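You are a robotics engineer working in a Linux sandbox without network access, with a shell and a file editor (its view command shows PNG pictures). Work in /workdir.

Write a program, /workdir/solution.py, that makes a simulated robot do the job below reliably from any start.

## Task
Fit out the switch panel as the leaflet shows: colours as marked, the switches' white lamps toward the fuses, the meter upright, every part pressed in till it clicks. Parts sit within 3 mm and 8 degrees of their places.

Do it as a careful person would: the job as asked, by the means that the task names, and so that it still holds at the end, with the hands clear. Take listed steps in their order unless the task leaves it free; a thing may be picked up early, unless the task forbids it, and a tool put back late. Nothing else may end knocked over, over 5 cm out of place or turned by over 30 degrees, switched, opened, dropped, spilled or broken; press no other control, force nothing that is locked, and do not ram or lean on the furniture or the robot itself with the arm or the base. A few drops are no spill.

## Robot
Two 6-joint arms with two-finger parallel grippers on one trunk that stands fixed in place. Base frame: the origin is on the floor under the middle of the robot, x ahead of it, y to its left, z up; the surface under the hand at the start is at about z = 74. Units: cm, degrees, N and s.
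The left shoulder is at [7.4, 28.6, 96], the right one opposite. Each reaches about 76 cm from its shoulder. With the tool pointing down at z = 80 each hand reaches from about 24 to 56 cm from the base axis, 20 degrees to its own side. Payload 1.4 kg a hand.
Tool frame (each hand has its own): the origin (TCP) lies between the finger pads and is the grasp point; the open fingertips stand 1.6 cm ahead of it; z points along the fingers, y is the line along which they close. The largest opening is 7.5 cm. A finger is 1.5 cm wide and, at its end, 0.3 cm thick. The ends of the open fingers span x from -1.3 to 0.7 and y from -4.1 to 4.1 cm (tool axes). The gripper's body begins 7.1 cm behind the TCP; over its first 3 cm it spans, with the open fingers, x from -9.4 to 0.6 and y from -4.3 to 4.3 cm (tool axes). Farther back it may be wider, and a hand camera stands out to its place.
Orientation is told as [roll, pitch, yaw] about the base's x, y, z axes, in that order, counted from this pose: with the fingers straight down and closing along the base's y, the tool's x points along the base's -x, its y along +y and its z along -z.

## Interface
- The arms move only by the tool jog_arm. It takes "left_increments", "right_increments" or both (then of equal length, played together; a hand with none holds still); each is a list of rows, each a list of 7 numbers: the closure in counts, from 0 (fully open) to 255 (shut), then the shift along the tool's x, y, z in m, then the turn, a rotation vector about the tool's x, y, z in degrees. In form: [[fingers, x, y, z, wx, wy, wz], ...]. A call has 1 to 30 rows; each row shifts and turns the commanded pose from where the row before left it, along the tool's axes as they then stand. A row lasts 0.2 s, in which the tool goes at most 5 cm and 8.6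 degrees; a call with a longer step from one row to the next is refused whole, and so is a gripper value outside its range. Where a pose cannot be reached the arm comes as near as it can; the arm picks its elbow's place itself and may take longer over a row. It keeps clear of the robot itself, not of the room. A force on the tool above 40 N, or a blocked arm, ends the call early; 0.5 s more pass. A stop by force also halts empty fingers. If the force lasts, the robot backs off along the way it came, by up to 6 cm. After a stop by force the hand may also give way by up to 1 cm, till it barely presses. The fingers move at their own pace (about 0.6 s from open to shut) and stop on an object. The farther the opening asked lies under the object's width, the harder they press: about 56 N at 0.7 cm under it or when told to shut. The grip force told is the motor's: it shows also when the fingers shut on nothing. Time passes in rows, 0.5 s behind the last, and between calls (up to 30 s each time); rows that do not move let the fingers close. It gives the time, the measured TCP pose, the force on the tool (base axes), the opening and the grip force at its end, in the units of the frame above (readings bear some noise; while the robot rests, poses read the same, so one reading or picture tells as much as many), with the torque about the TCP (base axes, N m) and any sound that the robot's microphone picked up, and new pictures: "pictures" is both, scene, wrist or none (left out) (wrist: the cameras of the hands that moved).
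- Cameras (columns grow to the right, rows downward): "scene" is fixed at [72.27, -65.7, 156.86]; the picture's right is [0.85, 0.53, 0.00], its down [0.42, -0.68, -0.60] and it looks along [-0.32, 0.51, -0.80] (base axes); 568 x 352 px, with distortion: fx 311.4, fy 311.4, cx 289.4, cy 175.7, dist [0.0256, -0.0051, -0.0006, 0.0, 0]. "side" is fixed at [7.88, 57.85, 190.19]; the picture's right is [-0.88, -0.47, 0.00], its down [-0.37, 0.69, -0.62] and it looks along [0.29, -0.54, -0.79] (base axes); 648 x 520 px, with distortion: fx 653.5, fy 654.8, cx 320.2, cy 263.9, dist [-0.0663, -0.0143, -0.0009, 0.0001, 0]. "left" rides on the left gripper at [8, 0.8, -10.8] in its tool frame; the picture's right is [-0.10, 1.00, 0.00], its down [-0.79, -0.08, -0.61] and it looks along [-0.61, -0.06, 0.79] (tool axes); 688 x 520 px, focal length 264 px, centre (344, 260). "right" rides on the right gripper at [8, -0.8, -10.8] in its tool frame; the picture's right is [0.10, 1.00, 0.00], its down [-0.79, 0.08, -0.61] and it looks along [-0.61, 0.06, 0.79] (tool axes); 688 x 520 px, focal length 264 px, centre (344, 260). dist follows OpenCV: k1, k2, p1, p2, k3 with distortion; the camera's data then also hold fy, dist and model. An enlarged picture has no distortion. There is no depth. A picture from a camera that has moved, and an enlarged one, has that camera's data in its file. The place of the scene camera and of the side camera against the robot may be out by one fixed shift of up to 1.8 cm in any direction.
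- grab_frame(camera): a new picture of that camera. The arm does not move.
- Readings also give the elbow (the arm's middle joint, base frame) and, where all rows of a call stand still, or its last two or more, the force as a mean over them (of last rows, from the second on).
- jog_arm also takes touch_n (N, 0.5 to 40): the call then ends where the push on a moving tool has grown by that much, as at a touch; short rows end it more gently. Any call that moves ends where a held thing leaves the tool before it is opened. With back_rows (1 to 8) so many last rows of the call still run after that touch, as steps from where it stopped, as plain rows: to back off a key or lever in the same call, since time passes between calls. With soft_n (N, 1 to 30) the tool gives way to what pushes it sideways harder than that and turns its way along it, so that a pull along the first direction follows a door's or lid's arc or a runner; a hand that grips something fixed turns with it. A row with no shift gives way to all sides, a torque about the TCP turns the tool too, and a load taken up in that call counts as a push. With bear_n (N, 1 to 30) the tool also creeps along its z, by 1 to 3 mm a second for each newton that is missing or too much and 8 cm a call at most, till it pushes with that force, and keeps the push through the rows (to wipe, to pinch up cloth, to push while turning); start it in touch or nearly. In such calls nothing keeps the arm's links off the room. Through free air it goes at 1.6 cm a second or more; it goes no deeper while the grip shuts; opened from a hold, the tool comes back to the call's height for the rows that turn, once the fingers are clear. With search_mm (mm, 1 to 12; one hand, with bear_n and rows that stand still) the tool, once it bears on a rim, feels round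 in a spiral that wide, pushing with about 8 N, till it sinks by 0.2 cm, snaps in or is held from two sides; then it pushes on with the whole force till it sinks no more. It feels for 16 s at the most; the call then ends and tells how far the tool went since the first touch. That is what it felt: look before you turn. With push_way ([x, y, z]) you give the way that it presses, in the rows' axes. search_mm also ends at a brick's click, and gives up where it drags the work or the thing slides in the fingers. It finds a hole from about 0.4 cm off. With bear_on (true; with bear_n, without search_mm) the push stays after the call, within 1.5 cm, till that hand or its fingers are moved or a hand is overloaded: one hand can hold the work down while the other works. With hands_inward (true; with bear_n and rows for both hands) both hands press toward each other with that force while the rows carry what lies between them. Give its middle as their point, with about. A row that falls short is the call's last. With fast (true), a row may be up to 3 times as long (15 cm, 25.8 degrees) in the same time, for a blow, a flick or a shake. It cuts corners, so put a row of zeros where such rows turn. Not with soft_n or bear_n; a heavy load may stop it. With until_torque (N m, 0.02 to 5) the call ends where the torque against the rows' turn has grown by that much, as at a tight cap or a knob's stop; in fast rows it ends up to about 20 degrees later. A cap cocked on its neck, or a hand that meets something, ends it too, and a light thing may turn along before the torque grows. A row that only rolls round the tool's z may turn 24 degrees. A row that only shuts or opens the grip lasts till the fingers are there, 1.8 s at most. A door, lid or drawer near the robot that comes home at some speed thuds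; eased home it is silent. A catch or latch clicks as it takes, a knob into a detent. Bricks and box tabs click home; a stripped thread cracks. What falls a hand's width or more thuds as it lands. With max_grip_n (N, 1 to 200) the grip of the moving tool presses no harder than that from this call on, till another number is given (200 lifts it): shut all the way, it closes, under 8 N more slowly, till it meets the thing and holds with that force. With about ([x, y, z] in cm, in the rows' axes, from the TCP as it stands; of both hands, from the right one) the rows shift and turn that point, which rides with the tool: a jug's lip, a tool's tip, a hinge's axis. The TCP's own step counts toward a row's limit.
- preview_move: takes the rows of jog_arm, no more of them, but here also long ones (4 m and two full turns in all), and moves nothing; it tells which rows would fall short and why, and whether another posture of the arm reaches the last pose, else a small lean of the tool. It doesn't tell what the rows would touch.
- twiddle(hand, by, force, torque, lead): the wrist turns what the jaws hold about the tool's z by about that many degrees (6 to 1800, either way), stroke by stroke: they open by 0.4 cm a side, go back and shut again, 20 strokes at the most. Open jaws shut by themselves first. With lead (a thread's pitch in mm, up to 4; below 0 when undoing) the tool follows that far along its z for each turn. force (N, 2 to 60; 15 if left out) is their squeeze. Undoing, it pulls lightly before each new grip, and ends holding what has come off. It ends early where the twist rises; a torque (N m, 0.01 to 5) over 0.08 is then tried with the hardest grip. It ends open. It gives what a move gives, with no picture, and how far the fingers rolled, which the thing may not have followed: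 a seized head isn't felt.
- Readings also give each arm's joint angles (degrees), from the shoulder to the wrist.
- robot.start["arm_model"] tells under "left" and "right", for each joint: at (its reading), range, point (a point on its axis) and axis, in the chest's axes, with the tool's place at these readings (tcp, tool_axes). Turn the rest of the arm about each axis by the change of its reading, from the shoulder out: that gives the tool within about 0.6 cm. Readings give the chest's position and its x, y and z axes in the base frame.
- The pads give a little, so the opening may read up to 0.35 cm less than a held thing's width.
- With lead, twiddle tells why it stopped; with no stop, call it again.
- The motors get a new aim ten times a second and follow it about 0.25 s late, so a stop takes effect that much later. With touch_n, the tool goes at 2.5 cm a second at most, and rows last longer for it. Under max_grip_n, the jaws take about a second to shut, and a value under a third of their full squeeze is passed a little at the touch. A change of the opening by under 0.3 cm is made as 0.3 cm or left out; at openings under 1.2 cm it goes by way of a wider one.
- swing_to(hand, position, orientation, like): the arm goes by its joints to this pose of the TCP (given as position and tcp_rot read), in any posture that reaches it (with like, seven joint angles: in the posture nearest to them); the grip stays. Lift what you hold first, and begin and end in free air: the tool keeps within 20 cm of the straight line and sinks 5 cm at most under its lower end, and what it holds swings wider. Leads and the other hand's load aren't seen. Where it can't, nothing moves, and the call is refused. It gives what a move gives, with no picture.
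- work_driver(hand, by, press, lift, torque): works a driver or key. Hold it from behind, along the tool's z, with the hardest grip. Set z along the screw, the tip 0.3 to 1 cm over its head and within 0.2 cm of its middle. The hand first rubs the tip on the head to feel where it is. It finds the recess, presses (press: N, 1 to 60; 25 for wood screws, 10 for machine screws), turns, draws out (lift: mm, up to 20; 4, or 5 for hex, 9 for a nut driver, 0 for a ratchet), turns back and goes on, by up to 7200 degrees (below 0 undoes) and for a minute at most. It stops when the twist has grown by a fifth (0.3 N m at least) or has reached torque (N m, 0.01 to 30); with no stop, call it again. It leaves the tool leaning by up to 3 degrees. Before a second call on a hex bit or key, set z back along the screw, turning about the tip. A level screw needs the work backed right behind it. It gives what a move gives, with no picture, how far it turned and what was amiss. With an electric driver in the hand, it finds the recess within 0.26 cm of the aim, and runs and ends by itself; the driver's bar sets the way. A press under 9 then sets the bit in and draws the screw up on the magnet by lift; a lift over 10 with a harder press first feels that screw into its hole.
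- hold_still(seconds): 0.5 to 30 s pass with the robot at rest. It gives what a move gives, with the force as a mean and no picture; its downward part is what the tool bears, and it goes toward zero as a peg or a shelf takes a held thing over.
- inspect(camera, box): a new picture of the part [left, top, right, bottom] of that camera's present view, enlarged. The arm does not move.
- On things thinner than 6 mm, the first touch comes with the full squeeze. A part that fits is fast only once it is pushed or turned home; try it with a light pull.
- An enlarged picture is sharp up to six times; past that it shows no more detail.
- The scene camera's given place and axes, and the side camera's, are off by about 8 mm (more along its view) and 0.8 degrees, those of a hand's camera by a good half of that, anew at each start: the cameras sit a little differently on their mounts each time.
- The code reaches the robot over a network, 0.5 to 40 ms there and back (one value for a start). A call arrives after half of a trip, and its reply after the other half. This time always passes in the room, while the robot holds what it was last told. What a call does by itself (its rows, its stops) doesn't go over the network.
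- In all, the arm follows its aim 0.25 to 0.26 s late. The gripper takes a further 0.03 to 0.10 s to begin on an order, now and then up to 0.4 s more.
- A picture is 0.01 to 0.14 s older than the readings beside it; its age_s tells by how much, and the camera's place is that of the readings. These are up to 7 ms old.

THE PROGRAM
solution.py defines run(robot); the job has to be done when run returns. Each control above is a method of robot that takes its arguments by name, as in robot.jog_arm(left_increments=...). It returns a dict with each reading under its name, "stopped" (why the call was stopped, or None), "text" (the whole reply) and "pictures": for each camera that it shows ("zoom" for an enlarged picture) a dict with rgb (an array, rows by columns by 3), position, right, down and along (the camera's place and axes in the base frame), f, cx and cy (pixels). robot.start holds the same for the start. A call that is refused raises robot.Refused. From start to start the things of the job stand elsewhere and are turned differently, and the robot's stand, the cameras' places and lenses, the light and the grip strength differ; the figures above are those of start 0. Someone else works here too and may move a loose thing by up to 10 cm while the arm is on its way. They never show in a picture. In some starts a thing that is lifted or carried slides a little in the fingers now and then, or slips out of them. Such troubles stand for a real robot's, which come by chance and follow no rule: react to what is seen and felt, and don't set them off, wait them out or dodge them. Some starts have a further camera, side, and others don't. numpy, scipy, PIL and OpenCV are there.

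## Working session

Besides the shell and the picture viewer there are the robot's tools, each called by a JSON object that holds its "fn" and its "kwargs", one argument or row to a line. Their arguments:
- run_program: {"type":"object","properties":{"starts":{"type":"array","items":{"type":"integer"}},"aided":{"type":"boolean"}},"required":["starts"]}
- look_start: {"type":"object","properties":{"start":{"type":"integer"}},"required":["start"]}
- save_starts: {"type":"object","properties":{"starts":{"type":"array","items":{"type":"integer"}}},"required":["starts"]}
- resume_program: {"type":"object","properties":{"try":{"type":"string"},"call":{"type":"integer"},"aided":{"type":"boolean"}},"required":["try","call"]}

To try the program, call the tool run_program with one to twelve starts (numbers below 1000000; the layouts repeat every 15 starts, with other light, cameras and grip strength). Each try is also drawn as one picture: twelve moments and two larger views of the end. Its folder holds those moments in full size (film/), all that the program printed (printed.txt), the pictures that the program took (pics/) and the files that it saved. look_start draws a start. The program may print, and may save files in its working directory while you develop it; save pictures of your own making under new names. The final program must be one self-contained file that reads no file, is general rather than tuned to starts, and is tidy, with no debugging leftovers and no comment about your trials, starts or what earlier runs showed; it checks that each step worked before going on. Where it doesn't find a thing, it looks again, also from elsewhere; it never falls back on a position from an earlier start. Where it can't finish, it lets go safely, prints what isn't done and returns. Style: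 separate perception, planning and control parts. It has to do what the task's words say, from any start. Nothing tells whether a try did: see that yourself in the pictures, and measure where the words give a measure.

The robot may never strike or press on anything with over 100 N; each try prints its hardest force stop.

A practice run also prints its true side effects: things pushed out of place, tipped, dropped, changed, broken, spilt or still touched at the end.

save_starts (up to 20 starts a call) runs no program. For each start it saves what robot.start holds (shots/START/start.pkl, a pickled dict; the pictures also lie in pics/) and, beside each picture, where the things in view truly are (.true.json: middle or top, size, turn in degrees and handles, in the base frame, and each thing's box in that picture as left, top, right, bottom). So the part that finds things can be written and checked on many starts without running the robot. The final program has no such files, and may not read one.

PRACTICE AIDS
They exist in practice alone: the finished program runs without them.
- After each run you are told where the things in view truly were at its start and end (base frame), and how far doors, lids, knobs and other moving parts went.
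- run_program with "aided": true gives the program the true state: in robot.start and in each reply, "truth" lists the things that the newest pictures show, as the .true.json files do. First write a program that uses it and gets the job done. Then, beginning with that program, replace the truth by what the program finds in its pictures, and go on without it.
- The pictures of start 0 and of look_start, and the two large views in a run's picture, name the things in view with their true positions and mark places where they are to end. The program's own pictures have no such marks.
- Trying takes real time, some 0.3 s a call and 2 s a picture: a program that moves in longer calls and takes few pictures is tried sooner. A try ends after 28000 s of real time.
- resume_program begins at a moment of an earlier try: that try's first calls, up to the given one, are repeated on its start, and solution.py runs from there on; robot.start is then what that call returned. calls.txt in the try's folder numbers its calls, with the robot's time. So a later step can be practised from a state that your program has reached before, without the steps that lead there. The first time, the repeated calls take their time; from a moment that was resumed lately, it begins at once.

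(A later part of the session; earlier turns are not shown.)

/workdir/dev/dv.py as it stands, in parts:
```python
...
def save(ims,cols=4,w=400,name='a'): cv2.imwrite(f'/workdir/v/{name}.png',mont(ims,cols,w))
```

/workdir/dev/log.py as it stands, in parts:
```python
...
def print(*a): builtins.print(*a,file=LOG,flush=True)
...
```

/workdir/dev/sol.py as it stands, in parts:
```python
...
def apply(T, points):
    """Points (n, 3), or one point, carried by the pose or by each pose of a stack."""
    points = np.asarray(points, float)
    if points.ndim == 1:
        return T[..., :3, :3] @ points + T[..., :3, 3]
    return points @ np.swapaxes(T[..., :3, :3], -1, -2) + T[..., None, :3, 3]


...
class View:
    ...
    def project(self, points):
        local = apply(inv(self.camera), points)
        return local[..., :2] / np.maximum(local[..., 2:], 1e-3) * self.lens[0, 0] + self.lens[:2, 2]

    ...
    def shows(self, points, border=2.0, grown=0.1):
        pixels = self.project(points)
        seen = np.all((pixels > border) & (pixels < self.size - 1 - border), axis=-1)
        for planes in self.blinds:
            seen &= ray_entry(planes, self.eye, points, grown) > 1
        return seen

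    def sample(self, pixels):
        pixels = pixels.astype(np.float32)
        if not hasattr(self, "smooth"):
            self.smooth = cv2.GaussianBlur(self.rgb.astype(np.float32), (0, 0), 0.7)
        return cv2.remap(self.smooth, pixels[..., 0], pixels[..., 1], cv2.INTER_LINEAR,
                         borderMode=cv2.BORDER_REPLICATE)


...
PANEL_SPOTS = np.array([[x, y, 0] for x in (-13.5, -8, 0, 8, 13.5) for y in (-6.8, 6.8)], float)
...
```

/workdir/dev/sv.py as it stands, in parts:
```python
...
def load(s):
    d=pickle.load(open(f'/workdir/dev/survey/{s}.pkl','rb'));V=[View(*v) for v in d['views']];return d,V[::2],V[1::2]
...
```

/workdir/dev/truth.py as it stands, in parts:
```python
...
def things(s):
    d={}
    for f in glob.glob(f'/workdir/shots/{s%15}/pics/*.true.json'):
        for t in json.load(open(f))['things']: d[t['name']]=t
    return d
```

```bash
cd /workdir && cat src/g1_routes.py src/g2_grasps.py src/g3_transfers.py
```

```text
# =============================================================================================
# Planning: room, routes and viewpoints
# =============================================================================================

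FAR = 6.0       # gaps wider than this are all alike


def box_planes(low, high):
    return np.c_[np.r_[np.eye(3), -np.eye(3)], np.r_[-np.asarray(high, float), low]]


class Body:
    """A convex obstacle."""

    def __init__(self, T, planes, points):
        self.planes = moved_planes(T, planes)
        points = apply(T, points)
        self.low, self.high = points.min(axis=0), points.max(axis=0)

    @staticmethod
    def box(low, high, T=np.eye(4)):
        return Body(T, box_planes(low, high), corners(low, high))


def gap_to(bodies, balls, far=FAR):
    """For each set of balls in a stack, its least distance from the bodies."""
    flat = balls.reshape(-1, 4)
    gaps = np.full(len(flat), far)
    if not len(flat):
        return np.zeros(balls.shape[:-2])
    low, high = (flat[:, :3] - flat[:, 3:]).T - far, (flat[:, :3] + flat[:, 3:]).T + far
    lowest, highest = low.min(axis=1), high.max(axis=1)
    for body in bodies:
        if np.all(lowest < body.high) and np.all(highest > body.low):
            near = np.nonzero(low[2] < body.high[2])[0]
            for axis in (0, 1):
                near = near[(low[axis, near] < body.high[axis]) & (high[axis, near] > body.low[axis])]
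            distance = (body.planes[:, :3] @ flat[near, :3].T + body.planes[:, 3:]).max(axis=0)
            gaps[near] = np.minimum(gaps[near], distance - flat[near, 3])
    return gaps.reshape(balls.shape[:-1]).min(axis=-1)


def height_of(balls):
    """How far each set of balls stays above the table."""
    return (balls[..., 2] - balls[..., 3]).min(axis=-1) - TABLE


def stand_bodies(chain):
    """The robot's stand and the feet of its arms, with the room that the robot keeps to them."""
    x, y, z = chain.base[:3, 3]
    middle = y - SIDE[chain.hand] * 30
    return ([Body.box([x - 20, middle - 42, 0], [x + 11, middle + 42, z - 4.5]),
             Body.box([x - 20, middle - 6, 0], [x - 2, middle + 6, 200])]
            + [Body.box([x - 7, foot - 7, 0], [x + 8, foot + 7, z + 6]) for foot in (middle - 30, middle + 30)])


class Room:
    """What one arm has to keep clear of, with what it holds."""

    def __init__(self, chain, bodies, opening, load=None):
        self.chain, self.bodies = chain, bodies
        self.stand = stand_bodies(chain)
        self.hand = hand_balls(opening)
        if load is not None:
            self.hand = np.r_[self.hand, np.c_[load, np.zeros(len(load))]]

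    def arm_gap(self, frames):
        """The gap of the arm's links to things, and of the hand to the robot itself."""
        arm, hand = link_balls(frames), carried(frames[-1], HAND_BALLS)
        to_upper_arm = np.linalg.norm(hand[..., None, :3] - arm[..., None, :5, :3], axis=-1)
        to_upper_arm = (to_upper_arm - hand[..., 3:] - arm[..., None, :5, 3]).min(axis=(-1, -2))
        return np.min([gap_to(self.bodies, arm), height_of(arm), gap_to(self.stand, hand) + 1,
                       gap_to(self.stand, arm[..., -4:, :]) + 1, to_upper_arm + 1], axis=0)

    def gap(self, q):
        frames = self.chain.frames(q)
        hand = carried(frames[-1], self.hand)
        return np.min([self.arm_gap(frames), gap_to(self.bodies, hand), height_of(hand)], axis=0)

    def leg_is_free(self, start, end, wanted, ends):
        """Whether a straight leg keeps the wanted gap; near the route's ends a smaller one does."""
        path = np.linspace(start, end, int(np.abs(end - start).max() / 2) + 3)
        tips = self.chain.tool(path)[:, :3, 3]
        needed = np.min([np.full(len(path), wanted)]
                        + [gap - 0.15 + 0.3 * np.linalg.norm(tips - tip, axis=1) for tip, gap in ends],
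                        axis=0)
        return np.all(self.gap(path) >= needed)

    def raised(self, q, height):
        """Joints for the tool lifted by so much; drawn in as well where that is out of reach."""
        T = self.chain.tool(q)
        inward = unit((self.chain.base[:3, 3] - T[:3, 3]) * [1, 1, 0])
        for share in (0, 0.3, 0.7):
            lifted = self.chain.joints_for(shift(height * (EZ + share * inward)) @ T)
            if joint_margin(lifted) > 1:
                return lifted
        return np.clip(q - height * np.array([0, 1.0, 0.2, 0, 0, 0]), JOINT_LOW, JOINT_HIGH)

    def route(self, start, goal, wanted=3.0):
        """Waypoints from one set of joint angles to another, or None."""
        ends = [(self.chain.tool(q)[:3, 3], self.gap(q)) for q in (start, goal)]
        known = {}

        def free(waypoints):
            legs = list(zip([start] + waypoints, waypoints))
            for a, b in legs:
                key = a.tobytes() + b.tobytes()
                if key not in known:
                    known[key] = self.leg_is_free(a, b, wanted, ends)
                if not known[key]:
                    return False
            return True

        def ways(q):
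            return [[]] + [[self.raised(q, h) for h in heights] for heights in ([4], [4, 9], [4, 16])]

        def drawn_in(q):
            return np.array([q[0], -5, 85, 65, 0, q[5]])

        options = sorted(itertools.product(ways(start), ways(goal)), key=lambda o: len(o[0] + o[1]))
        for detour in ([], [drawn_in(goal)], [drawn_in(start)], [drawn_in(start), drawn_in(goal)]):
            for out, back in options:
                if free(out + detour + back[::-1] + [goal]):
                    return out + detour + back[::-1] + [goal]
        return self.route(start, goal, wanted / 2) if wanted > 1 else None


def gazes(chain, target, distances, elevations, azimuths, lifts=(18, 28)):
    """Joint angles at which the camera has the target in the clear part of its picture.

    Elevation and azimuth tell from where it is seen; lift is its angle above the picture's middle.
    """
    distance, elevation, azimuth, lift, spin = np.array(list(itertools.product(
        distances, elevations, azimuths, lifts, range(0, 360, 20))), float).T
    cameras = (shift(target) @ turn(EZ, azimuth) @ turn(EY, -90 - elevation) @ turn(EZ, spin)
               @ shift(-distance[:, None] * EZ) @ turn(EX, -lift))
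    q = chain.joints_for(cameras @ inv(chain.mount))
    return q[joint_margin(q) > 6]


def share_in_sight(chain, q, points, blinds, opening, lens, size):
    """For each set of joint angles, the share of the points that the hand's camera would show."""
    own = View(np.zeros((*size[::-1], 3)), lens, chain.mount, WOOD, hand_blinds(np.eye(4), opening))
    tools = chain.tool(q)
    local = apply(inv(tools), points)
    seen = own.shows(local.reshape(-1, 3), border=20, grown=0.4).reshape(local.shape[:2])
    if blinds:
        for row, eye in zip(seen, apply(tools, chain.mount[:3, 3])):
            for planes in blinds if row.any() else ():
                row &= ray_entry(planes, eye, points) > 1
    return seen.mean(axis=1)
# =============================================================================================
# Planning: grasps
# =============================================================================================

PAD = Prism("black", [[0.6, -0.3], [0.6, 1.58], [-0.48, 1.58], [-1.87, -0.3]], 0, 1).planes[:4]
JAW_ROOM = 0.6          # how far each finger stands off a part before it is gripped
HELD = turn(EX, -3) @ shift(-0.75 * EZ)     # a part's pose in its hole by the time it is let go


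def profile(kind, axis):
    """Cells that cover the part as seen along an axis, and where it begins and ends at each."""
    shape = kind.shape
    lines = [[0.0] if along else np.linspace(low, high, 2 * int(max((high - low) / 0.13, 12)) + 1)[1::2]
             for along, low, high in zip(axis, shape.low, shape.high)]
    cells = np.array(list(itertools.product(*lines)))
    low, high = (side * 1e4 * (1 - np.min([ray_entry(solid.planes, side * 1e4 * axis, cells)
                                           for solid in kind.solids], axis=0)) for side in (-1, 1))
    area = np.prod([line[1] - line[0] for line in lines if len(line) > 1])
    inside = np.isfinite(low)
    return cells[inside], low[inside], high[inside], area


def pinches(kind, axis):
    """For each way of turning the hand about the axis: tool poses on the part, widths and flaws."""
    cells, low, high, area = profile(kind, axis)
    lines = [[0.0] if along else np.linspace(first - 0.3, last + 0.3, 15)
             for along, first, last in zip(axis, kind.shape.low, kind.shape.high)]
    tips = np.array(list(itertools.product(*lines)))
    for side, angle in itertools.product((1, -1), np.arange(0, 360, 6 if kind.shape.radius > 2.7 else 3)):
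        R = rot(angle * axis) @ align(EY, side * axis)
        normals = R[:, ::2] @ PAD[:, :2].T
        outside = ((cells @ normals).T[:, None].astype(np.float32)
                   - (tips @ normals - PAD[:, :2] @ TIP[::2] - PAD[:, 3]).T[..., None].astype(np.float32)
                   ).max(axis=0)
        width = np.where(outside < 0.14, high - low, 0).max(axis=1)
        touched = (outside < -0.06) & (high - low > width[:, None] - 0.03)
        count = touched.sum(axis=1)
        good = count * area > 0.1
        touched, count = touched[good], count[good, None]
        middle = touched @ (cells + np.outer(low + high, axis) / 2) / count
        poses = pose(R, tips[good] + np.outer(middle @ axis, axis) - R @ TIP)
        flaws = (1.5 * ramp(np.sqrt(count[:, 0] * area), 0.9, 0.3)
                 + 0.1 * np.linalg.norm(middle - kind.shape.centre, axis=1))
        for stretch in np.unique(np.round(middle[:, 0] / 5)):
            chosen = np.round(middle[:, 0] / 5) == stretch
            yield poses[chosen], width[good][chosen], flaws[chosen]


class Grasps:
    """The useful grasps of a kind of part: the tool's pose on it, the width, the opening, a cost."""

    known = {}

    def __init__(self, kind):
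        floors = np.array([T[2] for T in kind.rests + [shift(PANEL_HEIGHT * EZ) @ kind.mouth @ HELD,
                                                      shift(-0.25 * EZ) @ HELD]])
        pairs = [(i, j) for i in range(len(kind.rests)) for j in [*range(len(kind.steady)), -1]]
        rows = []
        for axis in kind.jaws:
            opening = (kind.shape.high - kind.shape.low) @ axis + 2 * JAW_ROOM
            balls = hand_balls(opening)
            for poses, widths, flaws in pinches(kind, axis):
                placed = carried(poses, balls)
                heights = placed[..., :3] @ floors[:, :3].T + floors[:, 3] - placed[..., 3:]
                heights[:, np.linalg.norm(balls[:, :3] - TIP, axis=1) > 6, -1] = np.inf
                heights = heights.min(axis=1)
                costs = np.where(heights > 0.02, cramped(heights), np.inf)
                costs[:, -1] += costs[:, -2]
                totals = np.array([flaws + costs[:, i] + costs[:, j] for i, j in pairs])
                for k in set(totals.argmin(axis=1)[np.isfinite(totals.min(axis=1))]):
                    rows.append((poses[k], widths[k], opening, flaws[k]))
        self.poses, self.widths, self.openings, self.costs = map(np.array, zip(*rows))

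    @classmethod
    def of(cls, kind):
        key = kind.shape.vertices.tobytes()
        if key not in cls.known:
            cls.known[key] = cls(kind)
        return cls.known[key]


def cramped(gap):
    """The cost of leaving only this gap."""
    return 0.4 * ramp(gap, 0.4, 0)


def askew_pinches(kind, start, reachable):
    """Like Grasps, but at random angles to a lying part: enough to fetch it from a bad place."""
    random = np.random.default_rng(0)
    inside = random.uniform(kind.shape.low, kind.shape.high, (1200, 3))
    speck = np.prod(kind.shape.high - kind.shape.low) / len(inside)
    inside = apply(start, inside[np.any([(inside @ solid.planes[:, :3].T + solid.planes[:, 3]).max(axis=1) < 0
                                         for solid in kind.solids], axis=0)])
    cant = np.interp(np.ptp(inside[:, 2]), [0.5, 2.4], [3, 18])
    yaws, cants, leans = random.uniform([0, -cant, -54], [360, cant, 38], (60000, 3)).T
    tools = (shift(random.choice(inside, len(yaws))) @ turn(EZ, yaws) @ turn(EX, cants) @ turn(EY, -leans)
             @ pose(TOOL_DOWN) @ shift(0.6 * EZ - TIP))
    across = np.abs(tools[:, :3, 1] @ start[:3, :3])
    spans = (kind.shape.high - kind.shape.low)[across.argmax(axis=1)]
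    skews = np.degrees(np.arccos(across.max(axis=1)))
    kept = np.nonzero((spans < 5.5) & (skews < 38) & reachable(tools))[0][:4000]
    tools, spans, skews = tools[kept], spans[kept], skews[kept]

    def between(grown):
        local = apply(inv(tools), inside)
        covered = (local[..., ::2] @ PAD[:3, :2].T + PAD[:3, 3]).max(axis=-1) < grown
        return (covered, np.where(covered, local[..., 1], 9).min(axis=1),
                np.where(covered, local[..., 1], -9).max(axis=1))

    _, low, high = between(0.4)
    openings = np.clip(high - low + 2 * JAW_ROOM, 0, WIDEST)
    tools = tools @ shift(np.outer(low + high, EY) / 2)
    lowest = height_of(carried(tools, hand_balls(openings)))
    tools = shift(np.outer(np.maximum(0.08 - lowest, 0), EZ)) @ tools
    covered, low, high = between(-0.08)
    areas = covered.sum(axis=1) * speck / spans
    middles = covered @ inside / np.maximum(covered.sum(axis=1), 1)[:, None]
    offs = np.linalg.norm((middles - apply(start, kind.shape.centre))[:, :2], axis=1) / kind.shape.radius
    costs = 1.5 * ramp(np.sqrt(areas), 0.9, 0.3) + 2 * (skews / 38) ** 2 + 1.5 * offs
    good = (areas > 0.15) & (high - low > 0.75 * spans) & (high - low < openings - JAW_ROOM)
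    return tools[good], spans[good], openings[good], costs[good]
# =============================================================================================
# Planning: from where a part lies to its place, by way of the table where one grasp won't do
# =============================================================================================


class Scene:
    """What is known of the bench: the panel, the parts in it and beside it, and the other things."""

    def __init__(self):
        self.panel = None
        self.loose = {}         # kind: pose
        self.fitted = {}        # kind: pose in the panel's frame
        self.others = {}        # shape: pose
        self.surveyed = False

    def bodies(self, without=None):
        """The obstacles. Till the survey is done, all the bench counts, and more of it far out."""
        if not self.surveyed:
            far = 66 if self.panel is None else self.panel[0, 3] + 14
            return [Body.box([20, -90, 0], [99, 90, TABLE + 6]), Body.box([far, -90, 0], [99, 90, TABLE + 29])]
        return self.known_bodies(without)

    def known_bodies(self, without=None):
        parts = {**self.loose, **{kind: self.panel @ T for kind, T in self.fitted.items()}}
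        solids = [(self.panel, solid) for solid in PANEL.solids]
        solids += [(T, shape.solids[0]) for shape, T in self.others.items() if shape is not without]
        return ([Body(T, solid.planes, solid.vertices) for T, solid in solids]
                + [Body(T, kind.hull, kind.corners) for kind, T in parts.items() if kind is not without])


class Transfer:
    """One carry: the hand, its pose on the part, and the part's pose before and after.

    Its purpose is to "fit" the part, to "turn" it over or round, or only to "fetch" it nearer.
    """

    def __init__(self, purpose, hand, grasp, width, opening, start, goal):
        self.purpose, self.hand, self.grasp = purpose, hand, grasp
        self.width, self.opening, self.start, self.goal = width, opening, start, goal


def tilt_of(tool):
    return angle_between(tool[..., :3, 2], -EZ)


def tool_costs(chain, bodies, tools, openings, margin=2.0):
    """The cost of having the tool at each pose with each of its openings; inf if impossible."""
    room, costs = Room(chain, bodies, WIDEST), np.full(len(tools), np.inf)
    q = chain.joints_for(tools)
    reached = np.nonzero(joint_margin(q) > margin)[0]
    for chunk in np.array_split(reached, len(reached) // 300 + 1) if len(reached) else ():
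        hand = carried(tools[chunk], hand_balls(openings[chunk]).reshape(len(chunk), -1, 4))
        gap = np.min([height_of(hand), gap_to(bodies, hand, far=0.5),
                      room.arm_gap(chain.frames(q[chunk])) - 1], axis=0)
        posture = ramp(joint_margin(q[chunk]), 25, 2) + 0.5 * (tilt_of(tools[chunk]) / 45) ** 2
        costs[chunk] = np.where(gap > 0.01, cramped(gap) + posture, np.inf)
    return costs


def hold_costs(chain, bodies, grasps, poses, margin=2.0):
    """For each pose of the part and each grasp, the cost of holding it so."""
    balls = carried(grasps.poses, hand_balls(grasps.openings))
    costs = np.full((len(poses), len(balls)), np.inf)
    place, grasp = np.nonzero([(balls[..., :3] @ T[2, :3] + T[2, 3] - balls[..., 3]).min(axis=1) > TABLE
                               for T in poses])
    costs[place, grasp] = tool_costs(chain, bodies, poses[place] @ grasps.poses[grasp],
                                     np.c_[grasps.openings, grasps.widths][grasp], margin)
    return costs


def free_spots(chains, bodies, radius):
    """Places to set a part down: one before each arm, and one between them."""
    feet = [chain.base[:3, 3] for chain in chains]
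    offsets = np.array(list(itertools.product(range(-10, 17), range(-14, 15), [0])), float)
    spots = []
    for foot in [*feet, np.mean(feet, axis=0)]:
        places = np.array([foot[0] + 31, 0.9 * foot[1], TABLE]) + offsets
        space = gap_to(bodies, np.c_[places + 0.4 * EZ, np.full(len(places), radius)][:, None])
        best = np.argmax(space - 0.2 * np.linalg.norm(offsets, axis=1) - 99 * (space < 1))
        if space[best] >= 1:
            spots.append(places[best])
    return spots


def likeness_cost(doubt, chain, grasps):
    """An extra cost for grasps like that of a transfer that failed."""
    alike = np.einsum("gij,ij->g", grasps[:, :3, :3], doubt.grasp[:3, :3]) > 2.93
    return 0.7 * alike * (chain.hand == doubt.hand)


def next_transfer(chains, scene, kind, doubts=()):
    """The first carry of the cheapest way to the part's place, or None if there is no way.

    A part with a mark goes in only from an upright stand, where the mark was in plain sight.
    doubts are earlier transfers that failed; grasps like theirs cost more.
    """
    grasps, bodies = Grasps.of(kind), scene.bodies(without=kind)

    def costs_at(poses, **options):
        return np.concatenate([hold_costs(chain, bodies, grasps, poses, **options) for chain in chains], 1)

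    starts = scene.loose[kind] @ kind.turns
    stages = np.array([shift(spot) @ turn(EZ, yaw) @ rest
                       for spot in free_spots(chains, bodies, kind.shape.radius)
                       for rest in kind.steady for yaw in range(0, 360, 18)]).reshape(-1, 4, 4)
    poses = np.r_[starts, stages]
    holds = costs_at(poses)
    for doubt in doubts:
        holds += np.concatenate([likeness_cost(doubt, chain, grasps.poses) for chain in chains])
    mouth = scene.panel @ kind.mouth
    inserts = costs_at(mouth @ np.array([shift(1.5 * EZ), HELD]), margin=5).sum(axis=0)
    takes = holds + 1.5 + np.tile(grasps.costs, len(chains))
    direct = takes + inserts
    if kind.marked:
        direct[poses[:, 2, 2] < 0.9] = np.inf
    remaining, puts = direct.min(axis=1), holds[len(starts):]
    for _ in range(3):
        onward = (puts + remaining[len(starts):, None]).min(axis=0, initial=np.inf)
        totals = np.minimum(direct, takes + onward)
        previous, remaining = remaining, totals.min(axis=1)
    start, way = np.unravel_index(totals[:len(starts)].argmin(), (len(starts), totals.shape[1]))
    if not np.isfinite(totals[start, way]):
        return None
    final = direct[start, way] == totals[start, way]
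    goal = mouth if final else stages[np.argmin(puts[:, way] + previous[len(starts):])]
    arm, number = divmod(way, len(grasps.poses))
    return Transfer("fit" if final else "turn", chains[arm].hand, grasps.poses[number],
                    grasps.widths[number], grasps.openings[number], starts[start], goal)


def fetching_transfer(chains, scene, kind, doubts=()):
    """A carry that only brings the part to a free spot, or None."""
    start, bodies = scene.loose[kind], scene.bodies(without=kind)
    centre = apply(start, kind.shape.centre) * [1, 1, 0] + TABLE * EZ
    moves = np.array([shift(spot) @ turn(EZ, yaw) @ shift(-centre) for yaw in range(0, 360, 20)
                      for spot in free_spots(chains, bodies, kind.shape.radius + 1)]).reshape(-1, 4, 4)
    best, lowest = None, np.inf
    for chain in chains:
        tools, widths, openings, costs = askew_pinches(
            kind, start, lambda tools: joint_margin(chain.joints_for(tools)) > 1)
        costs = costs + tool_costs(chain, bodies, tools, np.c_[openings, widths], margin=1)
        for doubt in doubts:
            costs += likeness_cost(doubt, chain, inv(start) @ tools)
        for k in np.argsort(costs)[:5]:
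            totals = costs[k] + tool_costs(chain, bodies, moves @ tools[k], np.full(len(moves), openings[k]))
            if totals.min(initial=np.inf) < lowest:
                lowest = totals.min()
                best = Transfer("fetch", chain.hand, inv(start) @ tools[k], widths[k], openings[k],
                                start, moves[totals.argmin()] @ start)
    return best
```

```bash
cd /workdir && cat src/g4_touches.py src/h_control.py src/i_looking.py; cat dev/log.py dev/y1.py dev/sv.py dev/dv.py dev/truth.py
```

```text
# =============================================================================================
# Planning: pressing and dragging with the shut fingers
# =============================================================================================

STIFFNESS = np.radians([80, 80, 80, 10, 10, 10.0])       # N m a degree, of each joint's motor


class Touch:
    """A hand, the point that its fingertips touch, the tool's pose from there, and a way to go."""

    def __init__(self, hand, point, stance, way=np.zeros(3)):
        self.hand, self.point, self.stance, self.way = hand, point, stance, way


def stances(count, steepest):
    """Random poses of the shut hand, with the lowest point of its fingertips at the origin."""
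    yaws, leans, rolls = np.random.default_rng(0).uniform(0, [360, steepest, 360], (count, 3)).T
    R = (turn(EZ, yaws) @ turn(EY, leans) @ turn(EZ, rolls) @ pose(TOOL_DOWN))[:, :3, :3]
    tips = corners([-0.48, -0.28, 1.58], [0.6, 0.28, 1.58])
    weights = np.exp(-(R[:, 2] @ (tips - TIP).T) / 0.06)
    return pose(R) @ shift(-weights @ tips / weights.sum(axis=1, keepdims=True))


def torques(chain, q, point, force):
    """The joints' torques for a force with which the tool pushes at a point."""
    return np.asarray(force, float) @ jacobian(chain.frames(q), point)[..., 3:, :] / 100


def top_of(kind, T):
    """Where a finger from above meets the part, over the middle of its main body."""
    middle = apply(T, kind.solids[0].vertices.mean(axis=0))
    share = min(ray_entry(moved_planes(T, solid.planes), middle + 10 * EZ, middle[None])[0]
                for solid in kind.solids)
    return middle + 10 * (1 - share) * EZ


def pressing_touch(chains, bodies, point, travel):
    """The way to press down on a point that bends the arm least, or None."""
    best, lowest = None, np.inf
    for chain in chains:
        choices = stances(6000, 45)
        q = chain.joints_for(shift(point) @ choices)
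        bends = np.abs(torques(chain, q, point, -EZ) / STIFFNESS).max(axis=1)
        kept = np.argsort(np.where(joint_margin(q) > 4, bends, np.inf))[:400]
        costs = 12 * bends[kept] + sum(
            tool_costs(chain, bodies, shift(point + height * EZ) @ choices[kept], np.zeros(len(kept)), 4)
            for height in (1, -travel)) / 2
        if np.nanmin(np.r_[costs, np.inf]) < lowest:
            lowest, best = np.nanmin(costs), Touch(chain.hand, point, choices[kept[np.nanargmin(costs)]])
    return best


def dragging_touch(chains, scene, kind):
    """A way to drag a part by its top toward where it can be gripped, or None."""
    start, bodies, grasps = scene.loose[kind], scene.bodies(without=kind), Grasps.of(kind)
    point, feet = top_of(kind, start), np.array([chain.base[:3, 3] for chain in chains])
    ways = np.array([[0, 0, 0]] + [length * rot(angle * EZ) @ EX for length in (3, 6, 10, 14, 19)
                                   for angle in range(0, 360, 15)])
    rim = np.c_[apply(start, kind.corners), np.zeros(len(kind.corners))]
    gaps = gap_to(bodies, carried(shift(np.linspace(0, ways, 20)), rim))
    distances = np.linalg.norm((point + ways)[:, None, :2] - feet[:, :2], axis=2).min(axis=1)
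    kept = np.all(gaps >= np.minimum(0.8, gaps[0] - 0.05), axis=0) & (distances < distances[0] + 1)
    ways, distances = ways[kept], distances[kept]
    ends = shift(ways)[:, None] @ about(point, turn(EZ, np.array([-10, 10]))) @ start
    holds = np.min([hold_costs(chain, bodies, grasps, ends.reshape(-1, 4, 4)) + grasps.costs
                    for chain in chains], axis=(0, 2)).reshape(len(ways), -1)
    costs = np.minimum(holds, 5).mean(axis=1) + 0.08 * distances + 0.03 * np.linalg.norm(ways, axis=1)
    choices, options = stances(12000, 66), []
    for chain in chains:
        first = tool_costs(chain, bodies, shift(point) @ choices, np.zeros(len(choices)), margin=1)
        usable = np.argsort(first)[:min(np.isfinite(first).sum(), 600)]
        options.append((chain, choices[usable[::len(usable) // 150 + 1]]))
    for k in np.argsort(costs):
        if costs[k] > costs[0] - 0.1:
            break
        path = shift(point + np.linspace(0, ways[k], int(np.linalg.norm(ways[k]) / 2) + 2))
        found = []
        for chain, usable in options:
            tools = (path[:, None] @ usable).reshape(-1, 4, 4)
            worst = tool_costs(chain, bodies, tools, np.zeros(len(tools)), margin=1)
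            found += zip(worst.reshape(len(path), -1).max(axis=0), [chain.hand] * len(usable), usable)
        cost, hand, stance = min(found, key=lambda option: option[0], default=(np.inf, None, None))
        if np.isfinite(cost):
            return Touch(hand, point, stance, ways[k])
    return None
# =============================================================================================
# Control: one arm
# =============================================================================================

FRICTION_LAG = np.array([0.35, 1.15, 0.45, 0.75, 0.55, 0.5])     # degrees a joint trails its aim
SAG = np.array([0, 0, 0.3, 0, 0, 0])                             # degrees it settles below its aim
SHAKE = 2 * FRICTION_LAG * [1, 1, -1, -1, 1, 1]
YIELD = np.array([0.01, 0.033, 0.033, 0.35, 0.4, 0.4])           # degrees a N m of a push, unread
NO_FORCE = np.zeros(3)


class Setback(Exception):
    """A step did not work out."""


class Arm:
    """Drives one arm in joint space, and keeps track of what it has been told.

    The joints are soft: an aim beyond a contact is a force, and a shake frees them of friction.
    """

    def __init__(self, robot, hand, pair):
        self.robot, self.hand, self.pair = robot, hand, pair
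        self.chain = Chain(robot.start, hand)
        self.wood = WOOD
        self.closure = 0
        self.load = None        # points of a held part, in the tool's frame
        self.clicks = 0
        self.note(robot.start)
        self.aim = self.q

    def note(self, reply):
        self.reply = reply
        self.q = self.chain.read_joints(reply)
        self.opening = reply[self.hand + "_opening"]

    @property
    def tool(self):
        return self.chain.tool(self.q)

    def reset_aim(self):
        """Makes the last joint readings the robot's aim, whatever it was before."""
        self.aim = np.clip(self.q, JOINT_LOW - 1, JOINT_HIGH + 1)
        T = self.chain.nominal(self.aim)
        angles = Rotation.from_matrix(T[:3, :3] @ TOOL_DOWN).as_euler("xyz", degrees=True)
        try:
            self.note(self.robot.swing_to(hand=self.hand, position=T[:3, 3].tolist(),
                                          orientation=angles.tolist(),
                                          like=list(self.reply[self.hand + "_joint angles"])))
        except self.robot.Refused as refusal:
            print(f"The {self.hand} arm keeps its aim: {refusal}")

    def play(self, aims, **options):
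        """Runs through joint aims, one a row."""
        if not np.all(np.isfinite(aims)):
            raise Setback("a pose is out of reach")
        for first in range(0, len(aims), 30):
            chunk = np.array(aims[first:first + 30])
            poses = self.chain.nominal(np.r_[[self.aim], chunk])
            rows = [[int(self.closure), *(step[3:] / 100).tolist(), *step[:3].tolist()]
                    for step in twist_of(inv(poses[:-1]) @ poses[1:])]
            reply = self.robot.jog_arm(**{self.hand + "_increments": rows}, **options)
            self.note(reply)
            self.aim = chunk[-1]
            self.clicks += "click" in reply["text"]
            if reply["stopped"] or "out of reach" in reply["text"]:
                for arm in self.pair.values():
                    arm.note(reply)
                    arm.reset_aim()
                raise Setback(reply["stopped"] or "a pose is out of reach")

    def paced(self, waypoints, step):
        """Aims along straight legs in joint space, at most step cm and 2 step degrees apart."""
        if not np.all(np.isfinite(waypoints)):
            raise Setback("a pose is out of reach")
        legs = zip([self.aim] + list(waypoints), waypoints)
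        path = np.concatenate([[self.aim]] + [np.linspace(a, b, 61)[1:] for a, b in legs])
        poses = self.chain.nominal(path)
        moves = twist_of(inv(poses[:-1]) @ poses[1:])
        effort = np.r_[0, np.cumsum(np.maximum(np.linalg.norm(moves[:, :3], axis=1) / 2,
                                               np.linalg.norm(moves[:, 3:], axis=1)) / step + 1e-9)]
        count = int(effort[-1]) + 2
        weights = np.minimum(np.minimum(np.arange(count), np.arange(count)[::-1]) + 1, 2)
        marks = np.cumsum(weights) / weights.sum() * effort[-1]
        return list(np.stack([np.interp(marks, effort, joint) for joint in path.T], axis=1))

    def move(self, waypoints, settle=True, step=3.8):
        """Goes through joint angles in free air."""
        aims = self.paced([q - SAG for q in waypoints], step)
        self.play(aims + [aims[-1] + (-1) ** i * (1 - i / 12) * SHAKE for i in range(13 * settle)])

    def aim_for(self, T, force=NO_FORCE, point=None):
        """The aim at which the tool, standing at T, pushes with this force at a point."""
        q = self.chain.joints_for(T)
        load = torques(self.chain, q, T[:3, 3] if point is None else point, force)
        return q + load * (1 / STIFFNESS + YIELD) - SAG

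    def pushing_tool(self, force, point):
        """The tool's pose while it pushes so."""
        return self.chain.tool(self.q - YIELD * torques(self.chain, self.q, point, force))

    def glide(self, legs, shake=0.5, rest=6):
        """Goes slowly through pairs of an aim and a number of rows, under a shake that dies away."""
        aims = [self.aim]
        for aim, rows in legs:
            aims += list(np.linspace(aims[-1], aim, rows + 1)[1:])
        shakes = np.r_[np.full(len(aims) - 1, shake), np.linspace(shake, 0, rest + 1)[1:]]
        aims = aims[1:] + [aims[-1]] * rest
        self.play([aim + (-1) ** i * size * SHAKE for i, (aim, size) in enumerate(zip(aims, shakes))])

    def slide_to(self, T, force=NO_FORCE, point=None, pace=0.4):
        """Takes the tool along a straight line, and ends pushing with a force."""
        start = self.chain.tool(self.aim + SAG)
        change = np.r_[rotvec(T[:3, :3] @ start[:3, :3].T), T[:3, 3] - start[:3, 3]]
        rows = int(max(np.linalg.norm(change[3:]) / pace, np.linalg.norm(change[:3]) / 3)) + 3
        between = [about(start[:3, 3], nudge(change * k / rows)) @ start for k in range(1, rows)]
        aims = [self.aim_for(tool) for tool in between]
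        legs = [(aim, 1) for aim in aims if np.all(np.isfinite(aim))]
        self.glide(legs + [(self.aim_for(T), rows - len(legs)), (self.aim_for(T, force, point), 3)])

    def set_opening(self, opening, **options):
        self.closure = round(255 * np.clip(1 - opening / WIDEST, 0, 1))
        self.play([self.aim] * 3, **options)

    def view(self, picture):
        lens = np.array([[picture["f"], 0, picture["cx"] - 0.5], [0, picture["f"], picture["cy"] - 0.5],
                         [0, 0, 1]])
        tool = self.tool
        return View(np.asarray(picture["rgb"]), lens, tool @ self.chain.mount, self.wood,
                    hand_blinds(tool, self.opening))

    def framing(self):
        """The geometry of the camera's whole view from here, without taking a picture."""
        return self.view(self.robot.start["pictures"][self.hand])

    def look(self):
        return self.view(self.robot.grab_frame(camera=self.hand)["pictures"][self.hand])

    def look_at(self, points, border=8):
        """An enlarged view of these points."""
        whole = self.framing()
        pixels = np.clip(whole.project(points), 0, whole.size)
        middle = (pixels.min(axis=0) + pixels.max(axis=0)) / 2
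        zoom = np.clip(np.min(whole.size / (np.ptp(pixels, axis=0) + 2 * border)), 1.05, 6)
        half = whole.size / zoom / 2
        middle = np.clip(middle, half, whole.size - half)
        box = np.r_[np.ceil(middle - half), np.floor(middle + half)].astype(int).tolist()
        return self.view(self.robot.inspect(camera=self.hand, box=box)["pictures"]["zoom"])
# =============================================================================================
# The job: going about and looking
# =============================================================================================

PARKED = {hand: np.array([SIDE[hand] * 35, -12, 88, 72, 0, 0]) for hand in HANDS}
PANEL_SPOTS = np.array([[x, y, 0] for x in (-13.5, -8, 0, 8, 13.5) for y in (-6.8, 6.8)], float)


class Lookout:
    """Moves the arms through free air, one at a time, and keeps the scene up to date."""

    def __init__(self, robot):
        self.arms = {}
        self.arms.update({hand: Arm(robot, hand, self.arms) for hand in HANDS})
        self.chains = [arm.chain for arm in self.arms.values()]
        self.scene = Scene()
        self.active = None

    def park(self):
        if self.active:
            self.go(self.active, PARKED[self.active.hand], settle=False)
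            self.active = None

    def room(self, arm, without=None):
        return Room(arm.chain, self.scene.bodies(without), arm.opening, arm.load)

    def go(self, arm, q, settle=True, without=None):
        """Takes an arm to these joint angles, after the other has made room."""
        if self.active is not arm:
            self.park()
            self.active = arm
        route = self.room(arm, without).route(arm.aim + SAG, q) if joint_margin(q) >= 0 else None
        if route is None:
            raise Setback("there is no free way")
        arm.move(route, settle, step=3.8 if arm.load is None else 2.5)

    def viewpoints(self, arm, points, distances, elevations, without=None):
        """Free joint angles from which the hand's camera shows these points."""
        q = gazes(arm.chain, points.mean(axis=0), distances, elevations, range(0, 360, 30))
        framing, blinds = arm.framing(), [body.planes for body in self.scene.bodies(without)]
        q = q[self.room(arm).gap(q) > 3]
        shares = share_in_sight(arm.chain, q, points, blinds if without else [], arm.opening,
                                framing.lens, framing.size)
        return q[shares >= max(0.88 * shares.max(initial=0), 0.4)]

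    def overlook(self, arm, x, y):
        """A wide view of the bench around a place, from high above and from the arm's side."""
        target = np.array([x, y, TABLE])
        way = heading(arm.chain.base[:3, 3] - target)
        q = gazes(arm.chain, target, (34, 40, 46), (50, 60, 70, 80), [way], [18])
        q = q[self.room(arm).gap(q) > 5]
        if not len(q):
            raise Setback("there is no viewpoint")
        eyes = apply(arm.chain.tool(q), arm.chain.mount[:3, 3])
        self.go(arm, q[np.argmin(np.abs(q[:, 5]) + 3 * np.linalg.norm(eyes - target - 42 * EZ, axis=1))])
        return arm.look()

    def stand_by(self):
        """Draws both arms in, and has each camera learn the bench's colour."""
        for arm in self.arms.values():
            arm.reset_aim()
            arm.move([PARKED[arm.hand]], settle=False)
        for arm in self.arms.values():
            arm.wood = wood_colour(self.overlook(arm, 45, SIDE[arm.hand] * 25).rgb)
            self.sight_fingertips(arm)

    def seek_panel(self):
        for y, hand in ((0, "right"), (0, "left"), (-25, "right"), (25, "left")):
            fit = find_panel(self.overlook(self.arms[hand], 50, y))
            if fit:
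                self.scene.panel = levelled(fit.pose)
                return
        raise Setback("the panel is not to be seen")

    def sight_panel(self, arm, lost):
        guess = self.scene.panel
        for anew in (lost, True):
            if anew:
                fit = find_panel(arm.look())
                guess = fit.pose if fit else guess
            view = arm.look_at(apply(guess, PANEL.vertices), 14)
            fit = fit_shape(PANEL, guess, [view], [4, 4, 4, 3, 3, 3],
                            (1.5, 1, 0.7, 0.4, 0.25, 0.15, 0.08, 0.06))
            if fit.share > 0.6 and fit.count > 250:
                return Sighting(arm.chain, arm.q, fit)
        return None

    def sight_fingertips(self, arm):
        for side in {-1, 1} - {np.sign(tip[1]) for tip, _ in arm.chain.fingertips}:
            tip = np.array([0.6, side * (arm.opening / 2 + 0.185), 1.58])
            ray = find_fingertip(arm.look_at(apply(arm.tool, [tip])), arm.tool, tip)
            if ray is not None:
                arm.chain.fingertips.append((tip, ray))

    def calibrate_arms(self):
        """Has each arm view the panel from many sides; again if the sightings do not agree."""
        for _ in range(3):
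            self.seek_panel()
            sightings = []
            for arm in self.arms.values():
                known = []
                choices = self.viewpoints(arm, apply(self.scene.panel, PANEL_SPOTS), (19, 26, 33), (42, 60, 78))
                for _ in range(14):
                    q = most_telling(arm.chain, known, choices)
                    choices = choices[np.abs(choices - q).max(axis=1) > 1]
                    self.go(arm, q)
                    sighting = self.sight_panel(arm, lost=not known)
                    self.sight_fingertips(arm)
                    if sighting:
                        known.append(q)
                        sightings.append(sighting)
                        self.scene.panel = calibrate(sightings, self.scene.panel)
                    if len(known) == 10:
                        break
            if sum(sighting.miss(self.scene.panel) < 0.35 for sighting in sightings) >= 17:
                return
        raise Setback("the arms could not be calibrated")
import pickle,time,builtins
np.set_printoptions(precision=2,suppress=True,linewidth=190)
LOG=open('log.txt','w')
def print(*a): builtins.print(*a,file=LOG,flush=True)
def pack(v): return (v.rgb,v.lens,v.camera,v.wood,v.blinds)
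def run(robot):
    L=Lookout(robot);t=time.time();L.stand_by();print([a.wood for a in L.arms.values()])
    global calibrate
    cal=calibrate;keep={}
    def calibrate(S,p): keep['S']=S;keep['n']=keep.get('n',0)+1;return cal(S,p)
    L.calibrate_arms();print(keep['n'],np.array([s.miss(L.scene.panel) for s in keep['S']]),L.scene.panel[:3,3],heading(L.scene.panel[:3,0]),[len(c.fingertips) for c in L.chains],time.time()-t)
    for c in L.chains: print(c.errors)
    V=[]
    for h,x,y in(('right',45,-45),('right',66,-45),('right',62,-15),('right',40,-10),('left',40,5),('left',62,5),('left',62,32),('left',42,35)):
        a=L.arms[h];v=L.overlook(a,x,y);print(h,v.eye,a.q,a.q-a.aim-SAG);V.append(pack(v))
        z=a.look_at(np.array([x,y,TABLE])+corners([-16,-20,0],[16,20,0]));V.append(pack(z))
    L.park()
    pickle.dump(dict(errors={h:a.chain.errors for h,a in L.arms.items()},wood={h:a.wood for h,a in L.arms.items()},panel=L.scene.panel,views=V),open('survey.pkl','wb'))
from dv import *
def load(s):
    d=pickle.load(open(f'/workdir/dev/survey/{s}.pkl','rb'));V=[View(*v) for v in d['views']];return d,V[::2],V[1::2]
if __name__=='__main__':
    d,W,Z=load(9);save([v.rgb[:,:,::-1] for v in W],4,480);print([round(z.lens[0,0]/264,1) for z in Z])
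import sys; sys.path.insert(0,'/workdir/dev'); sys.path.insert(0,'/workdir')
from sol import *
import pickle,json,time
from mont import mont
np.set_printoptions(precision=2,suppress=True,linewidth=170)
def lens(p): return np.array([[p['f'],0,p['cx']-.5],[0,p['f'],p['cy']-.5],[0,0,1]])
def draw(view,items,txt='',crop=True,reach=0.06):
    im=cv2.resize(view.rgb[:,:,::-1],None,fx=2,fy=2,interpolation=cv2.INTER_LINEAR);allp=[]
    for shape,T in items:
        pts,n,px,sc,f=find_edges(shape,T,view,reach)
        if not len(pts): continue
        u=view.project(apply(T,pts));allp.append(u)
        for a,b,g in zip(u,px,f):
            ok=g and np.linalg.norm(a-b)<1.5
            cv2.circle(im,tuple(np.round((a*2+.5)*8).astype(int)),14,(0,255,0) if ok else (255,0,255),-1,cv2.LINE_AA,3)
    if crop and allp:
        u=np.concatenate(allp)*2;c=(u.min(0)+u.max(0))/2;r=int(np.ptp(u,axis=0).max()*.6+20)
        M=np.array([[1,0,r-c[0]],[0,1,r-c[1]]]);im=cv2.warpAffine(im,M,(2*r,2*r));im=cv2.resize(im,(500,500),interpolation=cv2.INTER_AREA)
    cv2.putText(im,txt,(3,20),0,.65,(0,255,255),2)
    return im
def save(ims,cols=4,w=400,name='a'): cv2.imwrite(f'/workdir/v/{name}.png',mont(ims,cols,w))
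import json,glob,pickle
NAMES={**{f'{c} panel fuse':k for c,k in zip(FUSE_COLOURS,FUSES)},**{f'{c} panel switch':k for c,k in zip(SWITCH_COLOURS,SWITCHES)},'fuse cover':FUSE_COVER,'volt meter':VOLT_METER,'round power outlet':POWER_OUTLET,'master key':MASTER_KEY}
def things(s):
    d={}
    for f in glob.glob(f'/workdir/shots/{s%15}/pics/*.true.json'):
        for t in json.load(open(f))['things']: d[t['name']]=t
    return d
```

```bash
cd /workdir && ls shots/0 shots/0/pics; python3 - <<'E'
import sys; sys.path.insert(0,'dev')
from dv import *
from truth import *
t=things(0)
for k,v in t.items(): print(k, {a:b for a,b in v.items() if a not in('name','box')})
E
cat mont.py build.py dev/t3.py
```

```text
shots/0:
pics
start.pkl

shots/0/pics:
000_left.json
000_left.png
000_left.true.json
000_right.json
000_right.png
000_right.true.json
000_scene.json
000_scene.png
000_scene.true.json
000_side.json
000_side.png
000_side.true.json
import sys,cv2,numpy as np
def mont(ims,cols=2,w=None):
    if w: ims=[cv2.resize(i,(w,int(i.shape[0]*w/i.shape[1])),interpolation=cv2.INTER_AREA if w<i.shape[1] else cv2.INTER_CUBIC) for i in ims]
    H=max(i.shape[0] for i in ims); W=max(i.shape[1] for i in ims)
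    rows=(len(ims)+cols-1)//cols
    o=np.zeros((rows*H,cols*W,3),np.uint8)
    for k,i in enumerate(ims):
        o[k//cols*H:k//cols*H+i.shape[0],k%cols*W:k%cols*W+i.shape[1]]=i
    return o
if __name__=='__main__':
    out=sys.argv[1]; cols=int(sys.argv[2]); w=int(sys.argv[3])
    ims=[]
    for f in sys.argv[4:]:
        i=cv2.imread(f)
        cv2.putText(i,f.split('/')[-1][:-4],(3,18),0,0.6,(0,255,255),2)
        ims.append(i)
    cv2.imwrite(out,mont(ims,cols,w or None))
import glob,sys
parts=[open(f).read().strip('\n') for f in sorted(glob.glob('/workdir/src/*.py'))]
text='\n\n\n'.join(parts)+'\n'
open('/workdir/dev/sol.py','w').write(text)
if len(sys.argv)>1:
    extra=''.join('\n\n'+open(f).read() for f in sys.argv[1:] if f!='final')
    open('/workdir/solution.py','w').write(text+extra)
print(len(text.split('\n')),'lines')
from dv import *
exec(open('truth.py').read())
def true_scene(s,rng):
    d=things(s);p=d['switch panel'];sc=Scene();sc.panel=panel_pose(*p['centre'][:2],p['yaw']);sc.surveyed=True
    for n,k in NAMES.items():
        if n not in d: print('missing',n);continue
        t=d[n];r=k.rests[1+rng.integers(2)] if 'switch' in n else k.rests[0]
        if 'switch' in n: T=turn(EZ,t['yaw']+90-heading(r[:3,1]))@r
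        else: T=turn(EZ,t['yaw']-heading(r[:3,0]))@r
        sc.loose[k]=shift([*t['centre'][:2],TABLE])@T
    if 'fuse block' in d: t=d['fuse block'];sc.others[WOODEN_BLOCK]=pose(rot(t['yaw']*EZ),[*t['centre'][:2],TABLE])
    t=d.get('panel leaflet',dict(centre=[81,p['centre'][1]],yaw=-92));sc.others[LEAFLET]=pose(rot((t['yaw']+90)*EZ)@rot(90*EX),[*t['centre'][:2],TABLE])
    return sc
if __name__=='__main__':
  for s in map(int,sys.argv[1:]):
    st=pickle.load(open(f'/workdir/shots/{s}/start.pkl','rb'));ch=[Chain(st,h) for h in HANDS];sc=true_scene(s,np.random.default_rng(s));out=[];B=[];t=time.time()
    for k in PARTS:
        if k not in sc.loose: continue
        txt=k.name[:3]+k.name.split()[1][:2]+':'
        for _ in range(8):
            tr=next_transfer(ch,sc,k) or (None if k in FUSES else fetching_transfer(ch,sc,k))
            if tr is None:
                d=dragging_touch(ch,sc,k)
                if d is not None:
                    txt+=f' DRAG{d.hand[0]}{d.point[:2].round()}+{d.way[:2].round()}l{tilt_of(d.stance):.0f}m{joint_margin(ch[HANDS.index(d.hand)].joints_for(shift(d.point)@d.stance)):.0f}';sc.loose[k]=shift(d.way)@sc.loose[k];continue
            if tr is None: txt+=f' NONE{sc.loose[k][:2,3].round()}';break
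            c=ch[HANDS.index(tr.hand)];a,b=tr.start@tr.grasp,tr.goal@tr.grasp
            txt+=f' {tr.hand[0]}{tilt_of(a):.0f}>{tilt_of(b):.0f}'
            if tr.purpose=='fetch': txt+=f'F{sc.loose[k][:2,3].round()}sk{np.degrees(np.arccos(np.abs(tr.grasp[:3,1]).max())):.0f}m{joint_margin(c.joints_for(a)):.0f}'
            if tr.purpose=="fit": txt+=f'!m{joint_margin(c.joints_for(b)):.0f}';break
            sc.loose[k]=tr.goal
        p=top_of(k,sc.panel@k.seat)+.8*EZ;pr=pressing_touch(ch,sc.bodies(k),p,.8)
        if pr is None: out.append('NOPRESS '+k.name)
        else: c=ch[HANDS.index(pr.hand)];B.append(f'{pr.hand[0]}{tilt_of(pr.stance):.0f}:{14/np.abs(torques(c,c.joints_for(shift(p)@pr.stance),p,-EZ)/STIFFNESS).max():.0f}')
        del sc.loose[k];sc.fitted[k]=k.seat;out+=[txt] if 'DRAG' in txt or 'NONE' in txt else []
    print(s,sc.panel[:2,3],round(time.time()-t),' | '.join(out),'\n    ',*B,flush=True)Traceback (most recent call last):
  File "<stdin>", line 3, in <module>
  File "/workdir/dev/truth.py", line 2, in <module>
    NAMES={**{f'{c} panel fuse':k for c,k in zip(FUSE_COLOURS,FUSES)},**{f'{c} panel switch':k for c,k in zip(SWITCH_COLOURS,SWITCHES)},'fuse cover':FUSE_COVER,'volt meter':VOLT_METER,'round power outlet':POWER_OUTLET,'master key':MASTER_KEY}
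                                                 ^^^^^^^^^^^^
NameError: name 'FUSE_COLOURS' is not defined
```

View /workdir/start0/pics/000_scene.png

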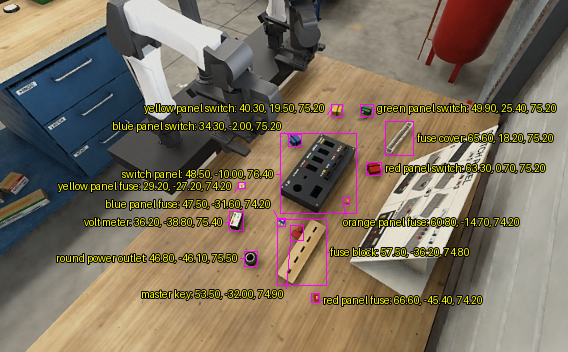

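```bash
cd /workdir/dev && cat > q1.py <<'E'
from sv import *
ims=[]
for s in range(14):
    d,W,Z=load(s);P=d['panel']
    v=max(Z,key=lambda v:v.shows(apply(P,PANEL_SPOTS)).mean()-0.001*np.linalg.norm(v.eye-P[:3,3]))
    g=np.stack(np.meshgrid(np.arange(-14.5,14.5,.08),np.arange(7.5,-7.5,-.08),[0]),-1)[:,:,0]
    im=v.sample(v.project(apply(P,g.reshape(-1,3))).reshape(*g.shape[:2],2)).astype(np.uint8)[:,:,::-1].copy()
    cv2.putText(im,str(s),(3,20),0,.6,(0,255,255),2);ims.append(im)
save(ims,4,360)
exec(open('truth.py').read())
for k,v in things(0).items(): print(k,{a:b for a,b in v.items() if a not in('name','box')})
E
python3 q1.py
```

```text
yellow panel switch {'centre': [40.3, 19.5, 75.2], 'size': [2.4, 4.2, 3.5], 'yaw': -166.0, 'tilt': 84, 'foot_top_z': [73.8, 76.5]}
orange panel fuse {'centre': [60.8, -14.7, 74.2], 'size': [1.9, 0.5, 1.9], 'yaw': 112.0, 'tilt': 90, 'foot_top_z': [74.0, 74.5]}
blue panel switch {'centre': [34.3, -2.0, 75.2], 'size': [2.4, 4.2, 3.5], 'yaw': 66.0, 'tilt': 84, 'foot_top_z': [73.8, 76.5]}
red panel fuse {'centre': [66.6, -45.4, 74.2], 'size': [1.9, 0.5, 1.9], 'yaw': 127.0, 'tilt': 90, 'foot_top_z': [74.0, 74.5]}
green panel switch {'centre': [49.9, 25.4, 75.2], 'size': [2.4, 4.2, 3.5], 'yaw': 95.0, 'tilt': 84, 'foot_top_z': [73.8, 76.5]}
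blue panel fuse {'centre': [47.5, -31.6, 74.2], 'size': [1.9, 0.5, 1.9], 'yaw': 180.0, 'tilt': 90, 'foot_top_z': [74.0, 74.5]}
red panel switch {'centre': [63.3, 0.7, 75.2], 'size': [2.4, 4.2, 3.5], 'yaw': -47.0, 'tilt': 84, 'foot_top_z': [73.8, 76.5]}
yellow panel fuse {'centre': [29.2, -27.2, 74.2], 'size': [1.9, 0.5, 1.9], 'yaw': -131.0, 'tilt': 90, 'foot_top_z': [74.0, 74.5]}
volt meter {'centre': [36.2, -38.8, 75.4], 'size': [5.0, 3.0, 2.8], 'yaw': 109.0, 'tilt': 0, 'foot_top_z': [74.0, 76.8]}
round power outlet {'centre': [46.8, -46.1, 75.5], 'size': [3.6, 3.6, 3.0], 'yaw': -113.0, 'tilt': 0, 'foot_top_z': [74.0, 77.0]}
master key {'centre': [53.5, -32.0, 74.9], 'size': [3.0, 2.0, 3.8], 'yaw': -1.0, 'tilt': 109, 'foot_top_z': [73.4, 76.5]}
fuse cover {'centre': [65.6, 18.2, 75.2], 'size': [16.1, 2.1, 2.4], 'yaw': -97.0, 'tilt': 0, 'foot_top_z': [74.0, 76.4]}
switch panel {'centre': [48.5, -10.0, 76.4], 'size': [27.0, 13.6, 4.8], 'yaw': -90.0, 'tilt': 0, 'foot_top_z': [74.0, 78.7]}
fuse block {'centre': [57.5, -36.2, 74.8], 'size': [19.0, 5.0, 1.7], 'yaw': -90.0, 'tilt': 0, 'foot_top_z': [74.0, 75.7]}
```

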